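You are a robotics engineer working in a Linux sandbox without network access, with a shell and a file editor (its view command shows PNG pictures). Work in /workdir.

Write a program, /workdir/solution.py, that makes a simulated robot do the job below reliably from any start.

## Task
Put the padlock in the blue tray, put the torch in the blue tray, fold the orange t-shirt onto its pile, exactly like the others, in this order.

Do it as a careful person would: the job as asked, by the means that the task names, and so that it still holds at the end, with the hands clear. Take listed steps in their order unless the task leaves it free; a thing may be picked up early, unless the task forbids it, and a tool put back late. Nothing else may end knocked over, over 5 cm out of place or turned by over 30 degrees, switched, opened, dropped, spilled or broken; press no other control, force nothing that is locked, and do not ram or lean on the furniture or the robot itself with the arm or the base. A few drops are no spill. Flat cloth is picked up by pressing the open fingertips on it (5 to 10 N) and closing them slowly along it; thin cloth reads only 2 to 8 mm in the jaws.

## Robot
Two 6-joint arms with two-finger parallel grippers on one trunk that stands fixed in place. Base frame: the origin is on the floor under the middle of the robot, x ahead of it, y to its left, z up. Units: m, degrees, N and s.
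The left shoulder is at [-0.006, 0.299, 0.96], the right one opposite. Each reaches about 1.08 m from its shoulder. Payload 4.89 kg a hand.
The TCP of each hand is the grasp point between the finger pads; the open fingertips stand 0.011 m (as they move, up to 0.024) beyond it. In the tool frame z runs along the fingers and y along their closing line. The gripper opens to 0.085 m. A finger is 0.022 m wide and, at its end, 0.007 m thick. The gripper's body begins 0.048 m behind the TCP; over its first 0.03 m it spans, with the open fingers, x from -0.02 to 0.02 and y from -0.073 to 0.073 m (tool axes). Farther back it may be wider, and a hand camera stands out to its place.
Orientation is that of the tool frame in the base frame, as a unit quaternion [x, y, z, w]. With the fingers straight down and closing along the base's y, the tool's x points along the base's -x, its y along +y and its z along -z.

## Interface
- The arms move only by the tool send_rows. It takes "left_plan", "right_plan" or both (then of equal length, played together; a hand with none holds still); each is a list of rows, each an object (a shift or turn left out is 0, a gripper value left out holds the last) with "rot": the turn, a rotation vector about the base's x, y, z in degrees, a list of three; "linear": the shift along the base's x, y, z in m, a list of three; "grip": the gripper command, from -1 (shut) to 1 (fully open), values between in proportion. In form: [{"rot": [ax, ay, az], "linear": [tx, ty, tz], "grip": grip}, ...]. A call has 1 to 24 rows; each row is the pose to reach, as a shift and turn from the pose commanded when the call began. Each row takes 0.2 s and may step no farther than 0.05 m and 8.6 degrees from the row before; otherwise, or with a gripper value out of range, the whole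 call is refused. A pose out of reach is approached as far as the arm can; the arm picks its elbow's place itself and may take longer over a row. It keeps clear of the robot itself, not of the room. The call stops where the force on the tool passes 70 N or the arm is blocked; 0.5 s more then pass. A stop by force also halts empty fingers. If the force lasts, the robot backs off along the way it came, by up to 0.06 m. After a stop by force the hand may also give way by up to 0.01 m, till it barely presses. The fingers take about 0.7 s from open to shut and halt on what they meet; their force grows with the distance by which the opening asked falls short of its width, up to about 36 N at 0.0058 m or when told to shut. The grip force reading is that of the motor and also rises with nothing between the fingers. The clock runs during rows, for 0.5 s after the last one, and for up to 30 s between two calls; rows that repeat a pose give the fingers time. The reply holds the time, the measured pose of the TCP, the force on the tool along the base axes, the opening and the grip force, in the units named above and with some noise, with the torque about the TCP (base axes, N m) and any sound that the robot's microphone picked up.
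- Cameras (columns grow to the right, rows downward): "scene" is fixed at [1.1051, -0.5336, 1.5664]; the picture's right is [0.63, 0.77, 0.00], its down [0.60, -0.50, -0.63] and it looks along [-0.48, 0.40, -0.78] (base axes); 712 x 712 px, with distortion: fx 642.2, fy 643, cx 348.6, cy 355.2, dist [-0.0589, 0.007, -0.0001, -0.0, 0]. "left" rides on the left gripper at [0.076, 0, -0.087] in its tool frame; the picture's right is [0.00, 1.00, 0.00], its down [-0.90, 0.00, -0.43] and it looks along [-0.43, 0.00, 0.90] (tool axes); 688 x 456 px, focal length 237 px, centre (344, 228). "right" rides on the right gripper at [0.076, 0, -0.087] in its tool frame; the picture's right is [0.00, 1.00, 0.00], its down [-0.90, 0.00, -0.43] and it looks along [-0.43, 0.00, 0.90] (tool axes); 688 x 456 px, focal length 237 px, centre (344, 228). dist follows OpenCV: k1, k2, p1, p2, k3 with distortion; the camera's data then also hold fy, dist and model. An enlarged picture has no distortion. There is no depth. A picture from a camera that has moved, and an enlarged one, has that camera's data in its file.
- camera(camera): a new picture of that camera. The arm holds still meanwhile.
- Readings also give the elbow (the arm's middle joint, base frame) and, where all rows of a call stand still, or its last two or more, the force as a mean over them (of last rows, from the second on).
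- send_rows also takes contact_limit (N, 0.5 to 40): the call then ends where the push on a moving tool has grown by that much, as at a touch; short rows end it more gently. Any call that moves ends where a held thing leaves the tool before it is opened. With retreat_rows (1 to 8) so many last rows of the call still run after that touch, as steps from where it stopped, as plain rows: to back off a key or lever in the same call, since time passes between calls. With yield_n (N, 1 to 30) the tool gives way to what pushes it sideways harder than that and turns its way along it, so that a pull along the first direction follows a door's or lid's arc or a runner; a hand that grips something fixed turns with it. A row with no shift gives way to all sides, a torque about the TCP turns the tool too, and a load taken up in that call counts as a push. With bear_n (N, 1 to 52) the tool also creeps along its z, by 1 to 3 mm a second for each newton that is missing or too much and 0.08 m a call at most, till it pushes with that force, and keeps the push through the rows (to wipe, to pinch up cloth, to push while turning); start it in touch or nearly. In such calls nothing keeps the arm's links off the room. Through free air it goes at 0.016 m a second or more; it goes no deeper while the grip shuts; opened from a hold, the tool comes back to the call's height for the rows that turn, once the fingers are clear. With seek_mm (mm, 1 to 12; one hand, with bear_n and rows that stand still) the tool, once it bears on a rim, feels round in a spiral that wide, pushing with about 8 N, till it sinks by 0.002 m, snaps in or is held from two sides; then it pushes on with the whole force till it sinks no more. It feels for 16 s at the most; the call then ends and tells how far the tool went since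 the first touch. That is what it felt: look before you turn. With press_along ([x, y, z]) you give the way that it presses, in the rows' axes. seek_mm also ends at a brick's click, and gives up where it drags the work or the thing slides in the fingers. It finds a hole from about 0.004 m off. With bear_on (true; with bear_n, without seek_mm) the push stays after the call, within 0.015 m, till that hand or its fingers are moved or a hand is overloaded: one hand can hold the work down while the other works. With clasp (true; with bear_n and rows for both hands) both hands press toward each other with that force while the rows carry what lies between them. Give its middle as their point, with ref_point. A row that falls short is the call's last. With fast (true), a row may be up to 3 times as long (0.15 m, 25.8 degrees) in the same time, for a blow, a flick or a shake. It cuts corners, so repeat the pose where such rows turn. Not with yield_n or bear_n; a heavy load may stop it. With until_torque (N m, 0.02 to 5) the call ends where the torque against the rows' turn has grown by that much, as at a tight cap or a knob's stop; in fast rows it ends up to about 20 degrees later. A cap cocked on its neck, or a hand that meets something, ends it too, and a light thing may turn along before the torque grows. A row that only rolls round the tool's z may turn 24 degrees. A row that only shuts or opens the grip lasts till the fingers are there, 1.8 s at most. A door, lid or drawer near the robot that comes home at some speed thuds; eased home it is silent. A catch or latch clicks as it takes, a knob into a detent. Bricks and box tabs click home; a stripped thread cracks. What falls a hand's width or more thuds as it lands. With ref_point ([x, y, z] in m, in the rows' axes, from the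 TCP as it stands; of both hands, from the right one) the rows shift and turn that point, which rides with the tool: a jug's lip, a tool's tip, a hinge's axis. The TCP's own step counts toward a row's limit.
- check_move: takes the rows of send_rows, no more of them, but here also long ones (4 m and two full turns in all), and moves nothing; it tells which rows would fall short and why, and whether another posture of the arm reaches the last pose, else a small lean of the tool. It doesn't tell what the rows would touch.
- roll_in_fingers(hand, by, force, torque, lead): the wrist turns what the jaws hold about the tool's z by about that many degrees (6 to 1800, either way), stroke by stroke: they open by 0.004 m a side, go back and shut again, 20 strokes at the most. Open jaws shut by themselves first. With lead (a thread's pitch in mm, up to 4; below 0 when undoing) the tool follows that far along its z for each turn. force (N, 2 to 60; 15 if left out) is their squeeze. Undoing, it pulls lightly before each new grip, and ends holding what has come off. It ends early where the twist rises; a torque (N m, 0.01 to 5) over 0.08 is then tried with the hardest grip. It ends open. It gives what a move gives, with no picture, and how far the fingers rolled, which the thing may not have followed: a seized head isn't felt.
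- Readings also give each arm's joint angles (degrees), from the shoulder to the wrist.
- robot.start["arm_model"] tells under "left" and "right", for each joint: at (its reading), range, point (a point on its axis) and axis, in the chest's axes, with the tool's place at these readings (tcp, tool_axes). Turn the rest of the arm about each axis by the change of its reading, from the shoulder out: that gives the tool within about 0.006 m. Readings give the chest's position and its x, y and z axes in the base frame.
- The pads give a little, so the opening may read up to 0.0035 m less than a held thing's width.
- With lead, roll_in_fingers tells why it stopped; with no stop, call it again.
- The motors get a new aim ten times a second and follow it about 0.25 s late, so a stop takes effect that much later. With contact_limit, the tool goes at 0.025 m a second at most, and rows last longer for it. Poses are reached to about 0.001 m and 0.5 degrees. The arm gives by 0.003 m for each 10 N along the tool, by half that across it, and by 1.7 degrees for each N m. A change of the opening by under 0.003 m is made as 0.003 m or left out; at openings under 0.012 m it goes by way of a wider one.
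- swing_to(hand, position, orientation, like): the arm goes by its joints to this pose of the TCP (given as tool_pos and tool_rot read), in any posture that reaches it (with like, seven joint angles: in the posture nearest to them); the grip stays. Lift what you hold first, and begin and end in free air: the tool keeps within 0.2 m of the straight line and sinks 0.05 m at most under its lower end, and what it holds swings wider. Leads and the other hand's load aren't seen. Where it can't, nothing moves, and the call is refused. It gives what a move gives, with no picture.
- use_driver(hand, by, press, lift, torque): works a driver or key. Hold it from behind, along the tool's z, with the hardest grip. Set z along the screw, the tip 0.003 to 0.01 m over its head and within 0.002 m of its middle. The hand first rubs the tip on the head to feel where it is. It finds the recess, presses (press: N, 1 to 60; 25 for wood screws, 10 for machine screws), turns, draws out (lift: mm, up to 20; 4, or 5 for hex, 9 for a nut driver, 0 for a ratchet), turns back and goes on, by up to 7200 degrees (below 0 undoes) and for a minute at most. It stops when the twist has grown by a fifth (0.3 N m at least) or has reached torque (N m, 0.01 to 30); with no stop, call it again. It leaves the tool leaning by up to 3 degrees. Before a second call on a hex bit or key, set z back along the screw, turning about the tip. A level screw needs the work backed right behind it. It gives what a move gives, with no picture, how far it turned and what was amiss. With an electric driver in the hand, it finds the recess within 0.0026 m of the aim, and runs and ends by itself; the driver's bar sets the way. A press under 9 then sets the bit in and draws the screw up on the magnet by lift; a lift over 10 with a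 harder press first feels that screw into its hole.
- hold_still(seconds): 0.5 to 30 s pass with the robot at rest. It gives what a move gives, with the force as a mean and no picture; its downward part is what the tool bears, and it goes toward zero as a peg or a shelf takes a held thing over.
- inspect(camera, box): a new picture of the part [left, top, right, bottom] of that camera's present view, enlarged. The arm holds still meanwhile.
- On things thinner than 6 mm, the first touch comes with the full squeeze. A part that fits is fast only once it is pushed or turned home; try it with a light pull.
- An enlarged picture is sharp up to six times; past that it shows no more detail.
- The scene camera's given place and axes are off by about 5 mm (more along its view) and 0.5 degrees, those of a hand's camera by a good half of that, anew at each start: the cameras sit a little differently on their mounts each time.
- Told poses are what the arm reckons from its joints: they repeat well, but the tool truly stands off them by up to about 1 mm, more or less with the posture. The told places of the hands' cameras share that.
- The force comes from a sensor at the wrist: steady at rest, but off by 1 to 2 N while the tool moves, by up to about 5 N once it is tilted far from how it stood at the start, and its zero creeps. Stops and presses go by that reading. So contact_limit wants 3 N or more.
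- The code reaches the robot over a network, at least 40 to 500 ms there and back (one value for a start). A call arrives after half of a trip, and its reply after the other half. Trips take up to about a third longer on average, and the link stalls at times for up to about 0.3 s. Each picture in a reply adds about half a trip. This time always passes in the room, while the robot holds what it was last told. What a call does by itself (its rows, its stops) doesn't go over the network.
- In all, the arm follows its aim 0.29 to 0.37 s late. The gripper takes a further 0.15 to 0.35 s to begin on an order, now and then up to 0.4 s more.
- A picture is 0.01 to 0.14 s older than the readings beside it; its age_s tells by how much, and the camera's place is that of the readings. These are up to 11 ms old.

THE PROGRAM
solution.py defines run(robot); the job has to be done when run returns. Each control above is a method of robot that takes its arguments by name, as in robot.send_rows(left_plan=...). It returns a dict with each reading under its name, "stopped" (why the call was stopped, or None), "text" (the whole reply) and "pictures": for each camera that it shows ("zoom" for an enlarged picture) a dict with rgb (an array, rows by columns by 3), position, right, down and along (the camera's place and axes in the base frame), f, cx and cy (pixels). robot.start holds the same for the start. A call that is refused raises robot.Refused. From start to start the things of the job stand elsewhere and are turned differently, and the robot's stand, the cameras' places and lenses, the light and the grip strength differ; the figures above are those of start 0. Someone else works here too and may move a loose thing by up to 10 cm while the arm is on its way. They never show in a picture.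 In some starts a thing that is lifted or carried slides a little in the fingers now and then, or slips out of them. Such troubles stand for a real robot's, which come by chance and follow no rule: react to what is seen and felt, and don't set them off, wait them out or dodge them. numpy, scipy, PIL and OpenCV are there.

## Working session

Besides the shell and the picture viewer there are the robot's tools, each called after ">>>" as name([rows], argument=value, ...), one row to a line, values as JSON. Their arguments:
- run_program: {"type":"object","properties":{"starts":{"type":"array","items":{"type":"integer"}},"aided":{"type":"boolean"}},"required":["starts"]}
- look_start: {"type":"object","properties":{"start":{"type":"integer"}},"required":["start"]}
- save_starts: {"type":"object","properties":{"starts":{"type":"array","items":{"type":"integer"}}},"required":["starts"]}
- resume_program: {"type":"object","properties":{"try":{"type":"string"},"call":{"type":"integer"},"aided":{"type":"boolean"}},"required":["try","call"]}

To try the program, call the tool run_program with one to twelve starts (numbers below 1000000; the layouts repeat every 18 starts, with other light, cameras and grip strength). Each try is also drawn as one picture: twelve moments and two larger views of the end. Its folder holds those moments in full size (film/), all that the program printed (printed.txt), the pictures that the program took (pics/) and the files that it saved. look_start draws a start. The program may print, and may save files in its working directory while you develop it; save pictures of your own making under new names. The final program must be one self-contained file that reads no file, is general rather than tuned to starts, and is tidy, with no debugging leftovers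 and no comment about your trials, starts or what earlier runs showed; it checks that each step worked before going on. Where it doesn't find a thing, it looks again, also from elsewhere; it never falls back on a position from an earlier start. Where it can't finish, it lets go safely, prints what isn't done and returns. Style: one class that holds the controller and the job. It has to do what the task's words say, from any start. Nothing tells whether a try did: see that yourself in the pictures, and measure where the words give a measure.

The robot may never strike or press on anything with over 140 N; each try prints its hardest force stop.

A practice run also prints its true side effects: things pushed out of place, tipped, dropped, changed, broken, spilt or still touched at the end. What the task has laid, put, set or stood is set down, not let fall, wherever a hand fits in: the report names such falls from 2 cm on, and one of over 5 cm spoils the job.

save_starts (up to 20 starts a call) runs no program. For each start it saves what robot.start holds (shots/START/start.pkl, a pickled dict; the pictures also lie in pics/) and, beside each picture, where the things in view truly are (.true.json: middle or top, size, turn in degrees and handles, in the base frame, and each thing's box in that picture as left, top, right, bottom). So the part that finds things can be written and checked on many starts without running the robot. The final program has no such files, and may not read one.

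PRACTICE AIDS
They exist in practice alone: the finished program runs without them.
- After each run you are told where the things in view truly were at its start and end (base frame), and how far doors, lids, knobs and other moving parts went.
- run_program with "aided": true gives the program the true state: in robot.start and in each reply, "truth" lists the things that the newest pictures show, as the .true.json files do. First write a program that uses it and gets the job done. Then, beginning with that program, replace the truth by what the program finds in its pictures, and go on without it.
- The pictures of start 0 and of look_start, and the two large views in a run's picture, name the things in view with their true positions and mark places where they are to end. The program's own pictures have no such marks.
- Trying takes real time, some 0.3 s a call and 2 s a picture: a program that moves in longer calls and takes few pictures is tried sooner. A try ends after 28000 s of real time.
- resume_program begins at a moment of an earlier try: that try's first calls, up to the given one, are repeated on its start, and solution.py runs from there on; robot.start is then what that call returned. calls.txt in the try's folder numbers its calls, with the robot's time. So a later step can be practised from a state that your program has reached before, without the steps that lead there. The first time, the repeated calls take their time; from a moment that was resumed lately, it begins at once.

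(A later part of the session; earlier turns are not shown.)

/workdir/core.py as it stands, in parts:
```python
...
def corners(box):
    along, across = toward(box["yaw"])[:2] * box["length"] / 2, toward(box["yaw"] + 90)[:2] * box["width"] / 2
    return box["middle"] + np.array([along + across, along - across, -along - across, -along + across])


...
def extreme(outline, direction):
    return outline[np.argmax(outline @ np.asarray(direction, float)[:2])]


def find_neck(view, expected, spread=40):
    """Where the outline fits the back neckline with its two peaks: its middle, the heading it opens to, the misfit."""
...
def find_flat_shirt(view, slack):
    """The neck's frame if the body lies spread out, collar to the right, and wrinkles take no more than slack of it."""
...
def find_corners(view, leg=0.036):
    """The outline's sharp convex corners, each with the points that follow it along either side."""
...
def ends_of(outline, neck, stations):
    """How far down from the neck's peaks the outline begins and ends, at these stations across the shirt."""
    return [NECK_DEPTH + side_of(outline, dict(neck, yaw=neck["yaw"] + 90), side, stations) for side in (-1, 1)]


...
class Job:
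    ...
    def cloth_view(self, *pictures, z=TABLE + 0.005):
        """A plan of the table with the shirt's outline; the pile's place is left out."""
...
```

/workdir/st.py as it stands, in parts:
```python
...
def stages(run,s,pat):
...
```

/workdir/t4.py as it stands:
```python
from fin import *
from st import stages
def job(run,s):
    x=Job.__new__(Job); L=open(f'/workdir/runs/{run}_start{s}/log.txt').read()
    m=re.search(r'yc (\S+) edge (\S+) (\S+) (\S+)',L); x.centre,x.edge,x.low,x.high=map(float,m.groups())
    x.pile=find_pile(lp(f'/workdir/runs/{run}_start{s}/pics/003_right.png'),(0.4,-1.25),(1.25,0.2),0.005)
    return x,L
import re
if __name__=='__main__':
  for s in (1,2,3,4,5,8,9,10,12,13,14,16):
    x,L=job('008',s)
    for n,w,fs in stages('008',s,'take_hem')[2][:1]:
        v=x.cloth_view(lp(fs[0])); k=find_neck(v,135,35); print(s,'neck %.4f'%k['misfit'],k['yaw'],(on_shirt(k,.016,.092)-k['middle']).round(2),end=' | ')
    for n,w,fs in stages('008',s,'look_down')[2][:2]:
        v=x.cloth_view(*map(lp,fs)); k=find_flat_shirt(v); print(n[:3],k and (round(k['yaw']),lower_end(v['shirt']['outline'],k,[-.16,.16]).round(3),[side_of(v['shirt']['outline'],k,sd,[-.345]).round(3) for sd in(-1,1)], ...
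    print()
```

View /workdir/view/c1.png

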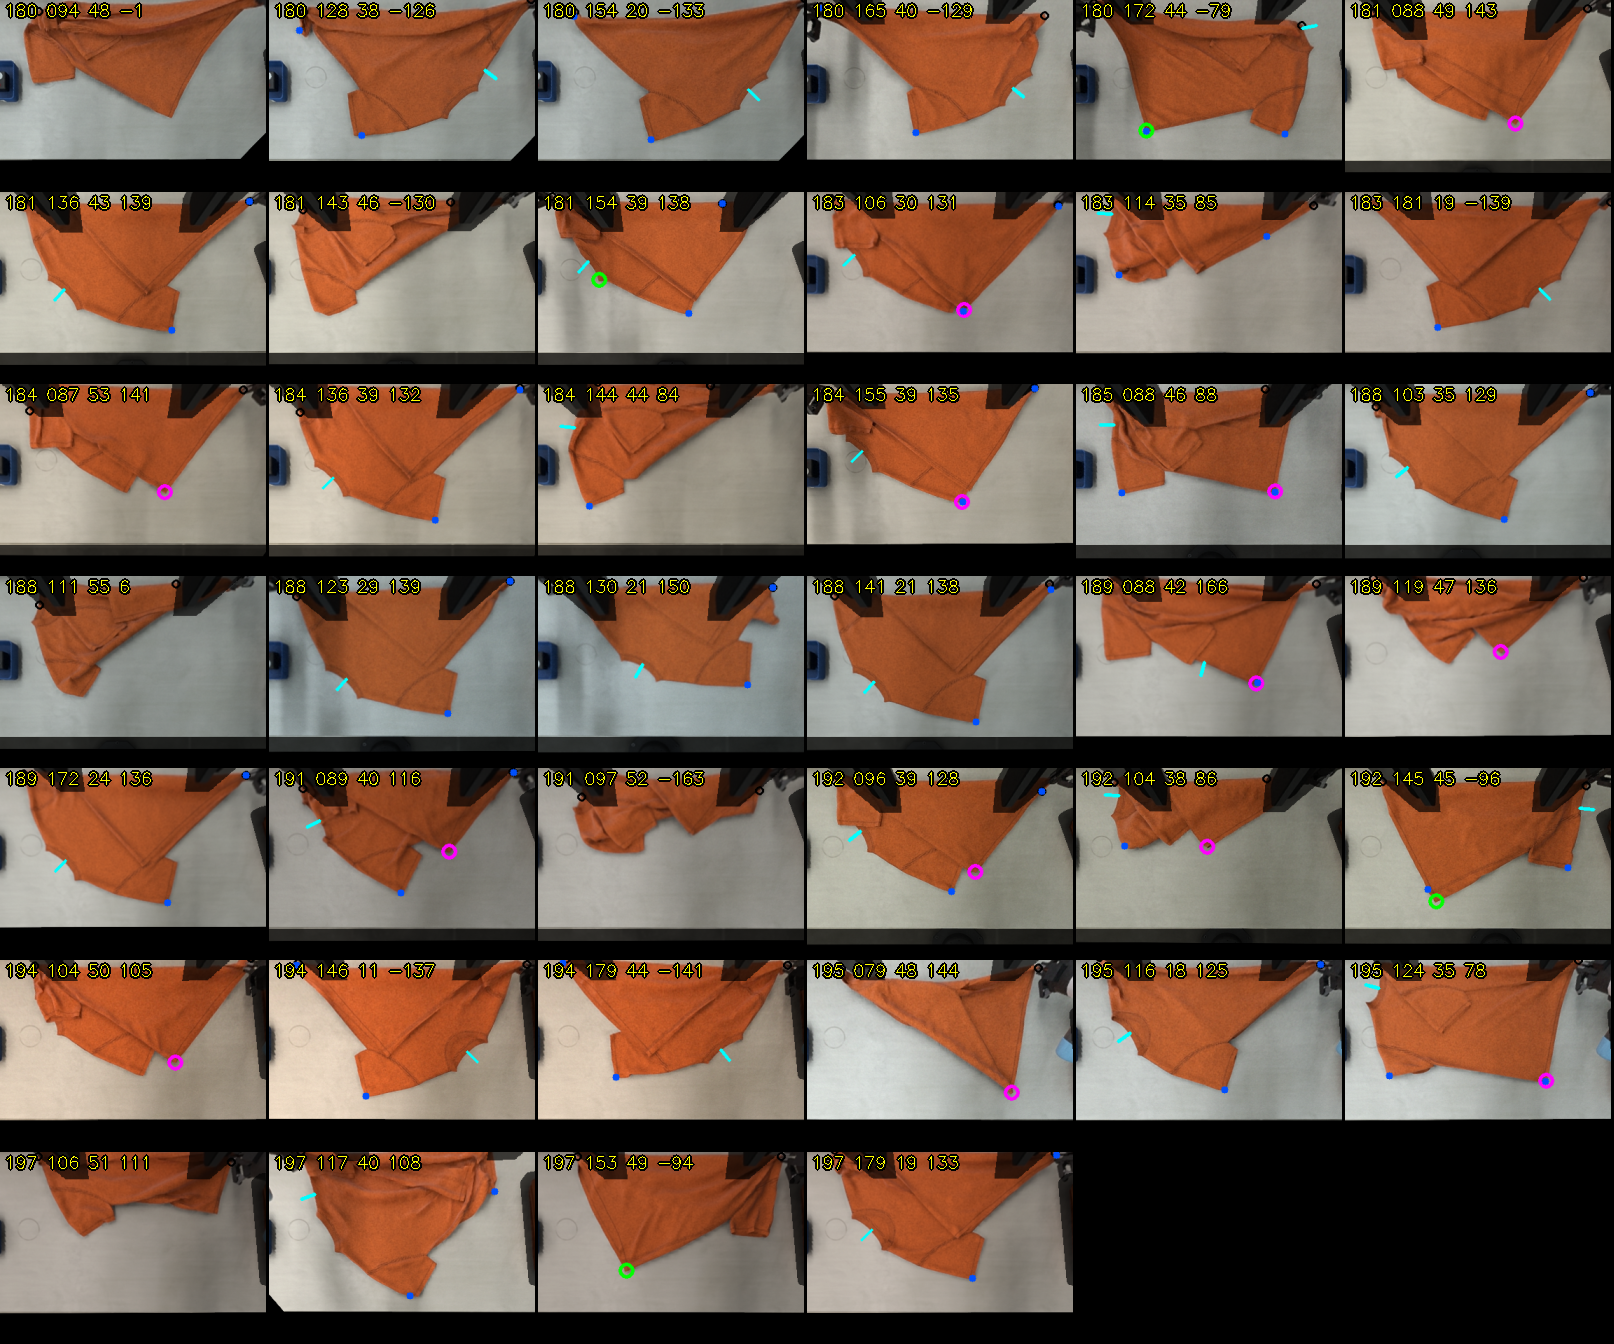

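```bash
cd /workdir; cat > /tmp/k.py <<'E'
import sys; sys.path.insert(0,'/workdir')
from t5 import *
x,L=job('012',180); n,w,fs=stages('012',180,'take_next')[2][0]; v=x.cloth_view(*map(lp,fs)); o=v['shirt']['outline']
print([(c['tip'].round(2),round(c['turn'])) for c in find_corners(v)],extreme(o,(1,-1)))
for run,ss in (('012',(181,183,184,185,189,191)),('008',(1,2,3,4,5,8,9,10,12,13,14,16))):
  for s in ss:
    x,L=job(run,s); x.pile=dict(x.pile,middle=x.pile['middle']-(0,corners(x.pile)[:,1].max()-x.low))
    for n,w,fs in stages(run,s,'look_down')[2]:
        if 'take_hold' in w: continue
        v=x.cloth_view(*map(lp,fs)); k=find_flat_shirt(v,1); k0=find_neck(v,-90)
        if k: t,b=ends_of(v['shirt']['outline'],k,(-.15,.15)); print(run,s,n[:3],'yaw %.0f neck %.0f mis %.4f'%(k['yaw'],k0['yaw'],k0['misfit']),t.round(3),b.round(3),(b-t).round(3))
        else: print(run,s,n[:3],'no',round(k0['misfit'],4),k0['yaw'])
E
python3 /tmp/k.py; python3 t5.py c2 'take_hem|look_down' 008 1 2 3 4 5 8 9 10 12 13 14 16
```

```text
[(array([ 1.15, -0.69]), 92), (array([ 1.2 , -0.69]), 96), (array([0.88, 0.1 ]), 67), (array([ 0.89, -0.04]), 66), (array([ 0.75, -0.38]), 81)] [ 1.1925     -0.70182227]
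012 181 105 no 0.0021 -97.0
012 183 130 yaw -89 neck -86 mis 0.0043 [0.032 0.043] [0.627 0.653] [0.595 0.61 ]
012 184 105 yaw -87 neck -89 mis 0.0015 [0.042 0.032] [0.691 0.651] [0.649 0.619]
012 185 106 yaw -92 neck -94 mis 0.0020 [0.044 0.036] [0.654 0.651] [0.61  0.616]
012 185 114 yaw -84 neck -87 mis 0.0013 [0.044 0.031] [0.692 0.664] [0.647 0.633]
012 189 135 yaw -99 neck -97 mis 0.0038 [0.034 0.019] [0.619 0.63 ] [0.585 0.611]
012 189 142 no 0.0029 -88.0
012 191 113 yaw -91 neck -91 mis 0.0022 [0.041 0.038] [0.631 0.646] [0.59  0.608]
008 1 096 yaw -83 neck -91 mis 0.0047 [0.055 0.034] [0.658 0.625] [0.604 0.591]
008 1 103 no 0.0021 -89.0
008 1 111 no 0.0036 -89.0
008 1 118 no 0.0022 -92.0
008 1 124 no 0.003 -93.0
008 1 130 no 0.0036 -96.0
008 1 137 no 0.0035 -92.0
008 2 092 yaw -104 neck -102 mis 0.0013 [0.033 0.039] [0.634 0.637] [0.6   0.598]
008 2 099 no 0.0017 -91.0
008 2 105 no 0.0022 -93.0
008 2 111 no 0.0024 -94.0
008 2 118 no 0.003 -95.0
008 3 097 yaw -96 neck -97 mis 0.0014 [0.039 0.038] [0.67  0.674] [0.631 0.636]
008 3 104 no 0.0023 -87.0
008 3 113 no 0.0039 -89.0
008 3 120 no 0.0027 -88.0
008 4 097 yaw -95 neck -96 mis 0.0015 [0.041 0.036] [0.68  0.666] [0.639 0.63 ]
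008 4 105 no 0.0022 -88.0
008 4 111 no 0.0027 -90.0
008 4 116 no 0.0067 -116.0
008 4 118 no 0.0026 -91.0
008 4 124 no 0.0041 -93.0
008 5 091 yaw -99 neck -100 mis 0.0052 [0.039 0.032] [0.673 0.673] [0.634 0.64 ]
008 8 097 no 0.0057 -89.0
008 8 105 no 0.0054 -71.0
008 10 120 yaw -93 neck -95 mis 0.0012 [0.041 0.035] [0.664 0.651] [0.623 0.616]
008 10 128 no 0.0025 -91.0
008 10 136 no 0.0016 -85.0
008 12 097 no 0.0059 -94.0
008 12 105 no 0.0056 -74.0
008 13 090 yaw -91 neck -92 mis 0.0012 [0.037 0.035] [0.68  0.666] [0.643 0.63 ]
008 13 097 no 0.0022 -89.0
008 13 103 no 0.0024 -90.0
008 13 109 no 0.0025 -93.0
```

View /workdir/view/c2.png

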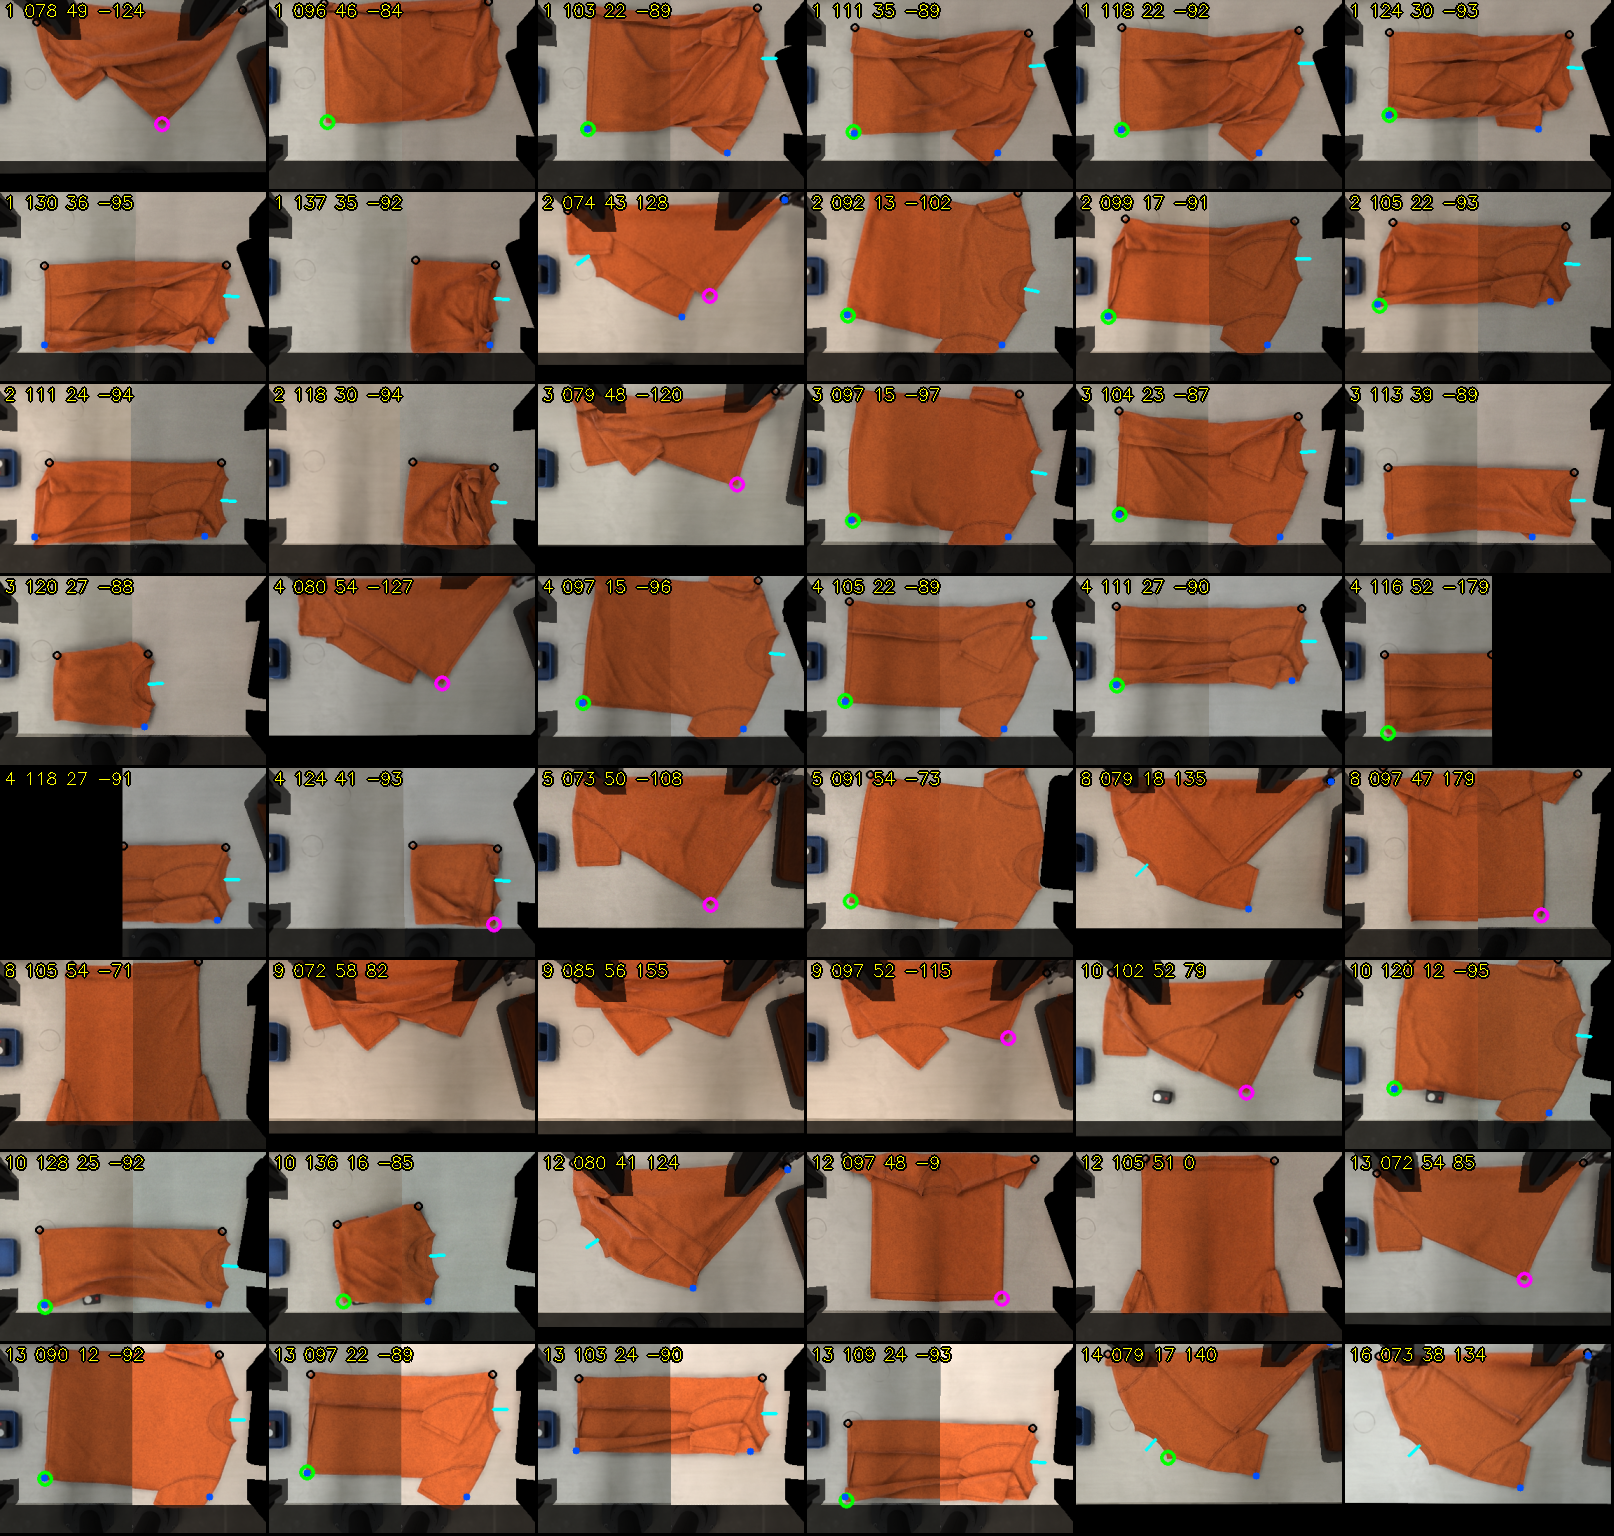

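```bash
cd /workdir; grep -n "def lay_out" -A12 core_008.py exp008.py | cut -c1-220; grep -n "def take_side" -A26 core_008.py exp008.py | cut -c1-200; for s in 3 4 13; do grep -B4 -m1 "look_down" runs/008_start$s/log.txt | cut -c1-200; done; for s in 183 185 191 189; do grep -B3 -m1 "look_down<spread" runs/012_start$s/log.txt | cut -c1-200; done
```

```text
core_008.py:909:    def lay_out(self, width, far):
core_008.py-910-        """Draws the hanging shirt over the table's edge and flat onto the table, away from the robot."""
core_008.py-911-        edge = self.edge
core_008.py-912-        far = self.pair(far, 0.79, width)["left"][0][0]
core_008.py-913-        self.haul_pair(self.pair(edge - 0.06, self.position("left")[2] - 0.04, width), self.pair(edge - 0.05, 1.12, width),
core_008.py-914-                       self.pair(edge + 0.12, 0.95, width), self.pair(far - 0.08, 0.83, width), self.pair(far, 0.79, width), rest=1)
core_008.py-915-
core_008.py-916-    def turn_over(self, hem, shoulder_spot):
core_008.py-917-        """Takes the shirt at two points on its near side, lifts it and lays it out on its other face."""
core_008.py-918-        across = heading(hem - shoulder_spot) - 90
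core_008.py-919-        self.pinch(left=pinch_pose("left", hem, across, 0.045, 90), right=pinch_pose("right", shoulder_spot, across, 0.045, -90))
core_008.py-920-        width = gap(hem, shoulder_spot)
core_008.py-921-        self.haul_pair(self.raised(0.06), self.pair(self.edge + 0.14, 1.1, width), self.pair(self.edge, 1.3, width))
core_008.py:886:    def take_side(self):
core_008.py-887-        """From the hem's corners: trails the shoulders onto the table and takes the left one with the right hand."""
core_008.py-888-        edge, y = self.edge, np.clip(self.centre, -0.3, 0.1)
core_008.py-889-        left, right = self.position("left"), self.position("right")
core_008.py-890-        width = np.clip(np.linalg.norm(left - right) - 0.04, 0.25, 0.4)
core_008.py-891-        opened = right + width * unit(unit(left - right) + (0, 0.5, 1.0))
core_008.py-892-        self.haul(HANDS, left=[(left + 0.04 * UP,), held("left", opened, self.twist("left"))], right=[(), ()])
core_008.py-893-        self.haul_pair(self.pair(edge + 0.15, 1.3, width, y), self.pair(edge - 0.03, 1.42, width, y), rest=1)
core_008.py-894-        width = self.stretch(0.52) - 0.01
core_008.py-895-        far = self.pair(edge + 0.55, 1.2, width, y)["left"][0][0]
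core_008.py-896-        z = TABLE + 0.34 + 0.95 * (edge + 0.55 - far)
core_008.py-897-        self.haul_pair(self.pair(edge - 0.04, z + 0.04, width, y), self.pair(far, z, width, y))
core_008.py-898-        here = self.position("right")
core_008.py-899-        self.haul(["left"], left=[()], right=[(None, None, OPEN), held("right", here + (-0.15, -0.08, 0.05), self.twist("right")),
core_008.py-900-                                             self.viewpoint("right", (edge + 0.15, y - 0.02), 0.38)], rest=1)
core_008.py-901-        view = self.cloth_view(self.picture("right"))
core_008.py-902-        self.pinch(right=self.tip_grasp("right", view, extreme(view["shirt"]["outline"], (-1, 0.8)), -40))
core_008.py-903-        lifted = held("right", self.position("right") + 0.06 * UP, self.twist("right"))
core_008.py-904-        half = {hand: held(hand, place, self.twist(hand) + 30) for hand, place in (
core_008.py-905-            ("left", np.array([edge + 0.28, y + 0.26, 1.25])), ("right", np.array([edge + 0.05, y - 0.1, 1.08])))}
core_008.py-906-        self.haul_pair(dict(left=(), right=lifted), half, self.pair(edge - 0.02, 1.36, 0.54), rest=1)
core_008.py-907-        self.lay_out(self.stretch(0.78) - 0.012, edge + 0.52)
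core_008.py-908-
core_008.py-909-    def lay_out(self, width, far):
core_008.py-910-        """Draws the hanging shirt over the table's edge and flat onto the table, away from the robot."""
core_008.py-911-        edge = self.edge
core_008.py-912-        far = self.pair(far, 0.79, width)["left"][0][0]
[ 1626] t=164.6 haul<haul_pair<take_side n=13 | l [0.427, 0.255, 1.36] F[1.0, -1.6, -1.4] w2.9 | r [0.427, -0.287, 1.356] F[-0.3, 1.5, -1.1] w4.3
[ 1653] t=166.8 stretch<take_side<cloth n=3 | l [0.427, 0.271, 1.36] F[0.9, -2.8, -0.7] w2.9 | r [0.427, -0.303, 1.357] F[0.2, 3.8, -0.8] w4.3
     !! ["stopped in row 1 (right hand): the force on the tool changed by as much as was asked; the commanded pose now lies on the row's line, as far along as the tool got"]
[ 1753] t=171.2 haul<haul_pair<lay_out n=16 | l [0.968, 0.266, 0.79] F[0.1, -2.8, -0.3] w2.9 | r [0.967, -0.296, 0.789] F[-0.9, 2.2, 0.0] w4.3
[ 1813] t=175.2 look_down<cloth n=11 | l [0.698, 0.238, 1.123] F[0.3, 0.5, -0.4] w85.2 | r [0.698, -0.27, 1.124] F[-0.3, 1.0, -0.1] w84.7
[ 1795] t=169.5 haul<haul_pair<take_side n=15 | l [0.532, 0.162, 1.36] F[-0.6, -1.1, -0.4] w4.0 | r [0.532, -0.378, 1.357] F[-0.1, 0.2, -1.3] w3.3
[ 1838] t=171.9 stretch<take_side<cloth n=3 | l [0.532, 0.187, 1.36] F[-0.5, -2.7, -0.5] w3.6 | r [0.532, -0.403, 1.357] F[0.2, 1.8, -0.7] w3.3
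     !! ["stopped in row 1 (left hand): the force on the tool changed by as much as was asked; the commanded pose now lies on the row's line, as far along as the tool got"]
[ 1910] t=176.2 haul<haul_pair<lay_out n=16 | l [1.068, 0.181, 0.791] F[0.4, -1.6, 0.9] w3.6 | r [1.067, -0.397, 0.79] F[0.3, 0.4, 0.4] w3.3
[ 1949] t=181.3 look_down<cloth n=13 | l [0.803, 0.146, 1.122] F[-0.3, 0.1, 0.2] w85.1 | r [0.803, -0.36, 1.124] F[0.0, -1.0, -0.3] w84.8
[ 1624] t=129.9 haul<haul_pair<take_side n=14 | l [0.433, 0.164, 1.36] F[0.7, -0.9, -1.1] w3.5 | r [0.432, -0.376, 1.356] F[-0.8, 0.9, -0.9] w5.3
[ 1649] t=131.9 stretch<take_side<cloth n=3 | l [0.433, 0.187, 1.36] F[-0.1, -2.2, -1.0] w3.5 | r [0.431, -0.399, 1.355] F[-0.1, 2.4, -0.1] w5.3
     !! ["stopped in row 1 (right hand): the force on the tool changed by as much as was asked; the commanded pose now lies on the row's line, as far along as the tool got"]
[ 1710] t=135.9 haul<haul_pair<lay_out n=16 | l [0.972, 0.182, 0.791] F[-0.1, -1.8, -0.9] w3.5 | r [0.972, -0.392, 0.791] F[-0.6, 1.4, 0.6] w5.3
[ 1738] t=139.7 look_down<cloth n=12 | l [0.702, 0.148, 1.123] F[0.1, -0.1, -1.1] w85.1 | r [0.702, -0.359, 1.123] F[0.5, -0.3, -0.3] w85.1
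[ 1858] t=189.8 stretch<take_side<spread n=3 | l [0.428, 0.297, 1.36] F[0.3, -2.7, -0.4] w3.2 | r [0.426, -0.311, 1.355] F[-0.1, 2.6, -1.4] w3.5
     !! ["stopped in row 2 (left hand): the force on the tool changed by as much as was asked; the commanded pose now lies on the row's line, as far along as the tool got"]
[ 1960] t=193.7 haul<haul_pair<lay_out n=16 | l [0.937, 0.293, 0.79] F[0.3, -1.9, 0.1] w3.2 | r [0.937, -0.304, 0.79] F[-1.0, 1.2, -0.8] w3.5
[ 2011] t=197.3 let_go<look_down<spread n=11 | l [0.698, 0.247, 1.123] F[-0.4, 0.4, 0.1] w85.1 | r [0.698, -0.259, 1.123] F[0.0, -0.1, -0.6] w85.1
[ 1635] t=152.4 stretch<take_side<spread n=3 | l [0.43, 0.283, 1.36] F[0.3, -3.4, -1.0] w2.0 | r [0.429, -0.283, 1.357] F[0.1, 2.8, -0.6] w5.2
     !! ["stopped in row 1 (left hand): the force on the tool changed by as much as was asked; the commanded pose now lies on the row's line, as far along as the tool got"]
[ 1718] t=156.4 haul<haul_pair<lay_out n=16 | l [0.939, 0.278, 0.79] F[-0.5, -2.3, -0.4] w2.0 | r [0.94, -0.277, 0.791] F[-0.2, 3.1, 0.1] w5.2
[ 1755] t=160.1 let_go<look_down<spread n=11 | l [0.7, 0.253, 1.123] F[0.2, -0.3, -0.4] w85.1 | r [0.7, -0.253, 1.122] F[0.2, 0.3, 0.3] w85.1
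[ 2071] t=191.8 stretch<take_side<spread n=3 | l [0.528, 0.318, 1.359] F[0.7, -3.9, 0.1] w3.2 | r [0.528, -0.247, 1.356] F[-0.3, 3.7, 0.0] w4.6
     !! ["stopped in row 1 (left hand): the force on the tool changed by as much as was asked; the commanded pose now lies on the row's line, as far along as the tool got"]
[ 2192] t=196.0 haul<haul_pair<lay_out n=16 | l [1.037, 0.312, 0.791] F[-0.6, -3.0, 1.9] w3.2 | r [1.036, -0.241, 0.791] F[-0.6, 2.2, -0.1] w4.6
[ 2231] t=199.3 let_go<look_down<spread n=8 | l [0.798, 0.288, 1.123] F[0.4, -0.4, 0.5] w85.1 | r [0.798, -0.219, 1.123] F[0.4, -0.4, 0.8] w85.1
[ 2696] t=204.8 stretch<take_side<spread n=3 | l [0.526, 0.377, 1.36] F[0.7, -4.7, 0.2] w2.1 | r [0.528, -0.178, 1.356] F[-0.4, 4.6, -0.4] w4.0
     !! ["stopped in row 1 (left hand): the force on the tool changed by as much as was asked; the commanded pose now lies on the row's line, as far along as the tool got"]
[ 2802] t=208.8 haul<haul_pair<lay_out n=16 | l [1.038, 0.37, 0.791] F[-1.5, -2.8, 0.1] w2.1 | r [1.036, -0.172, 0.79] F[-1.8, 3.1, 0.9] w4.0
[ 2841] t=212.7 let_go<look_down<spread n=14 | l [0.798, 0.353, 1.122] F[0.9, -0.5, 0.5] w85.1 | r [0.799, -0.156, 1.123] F[0.0, 0.5, 0.4] w85.1
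```

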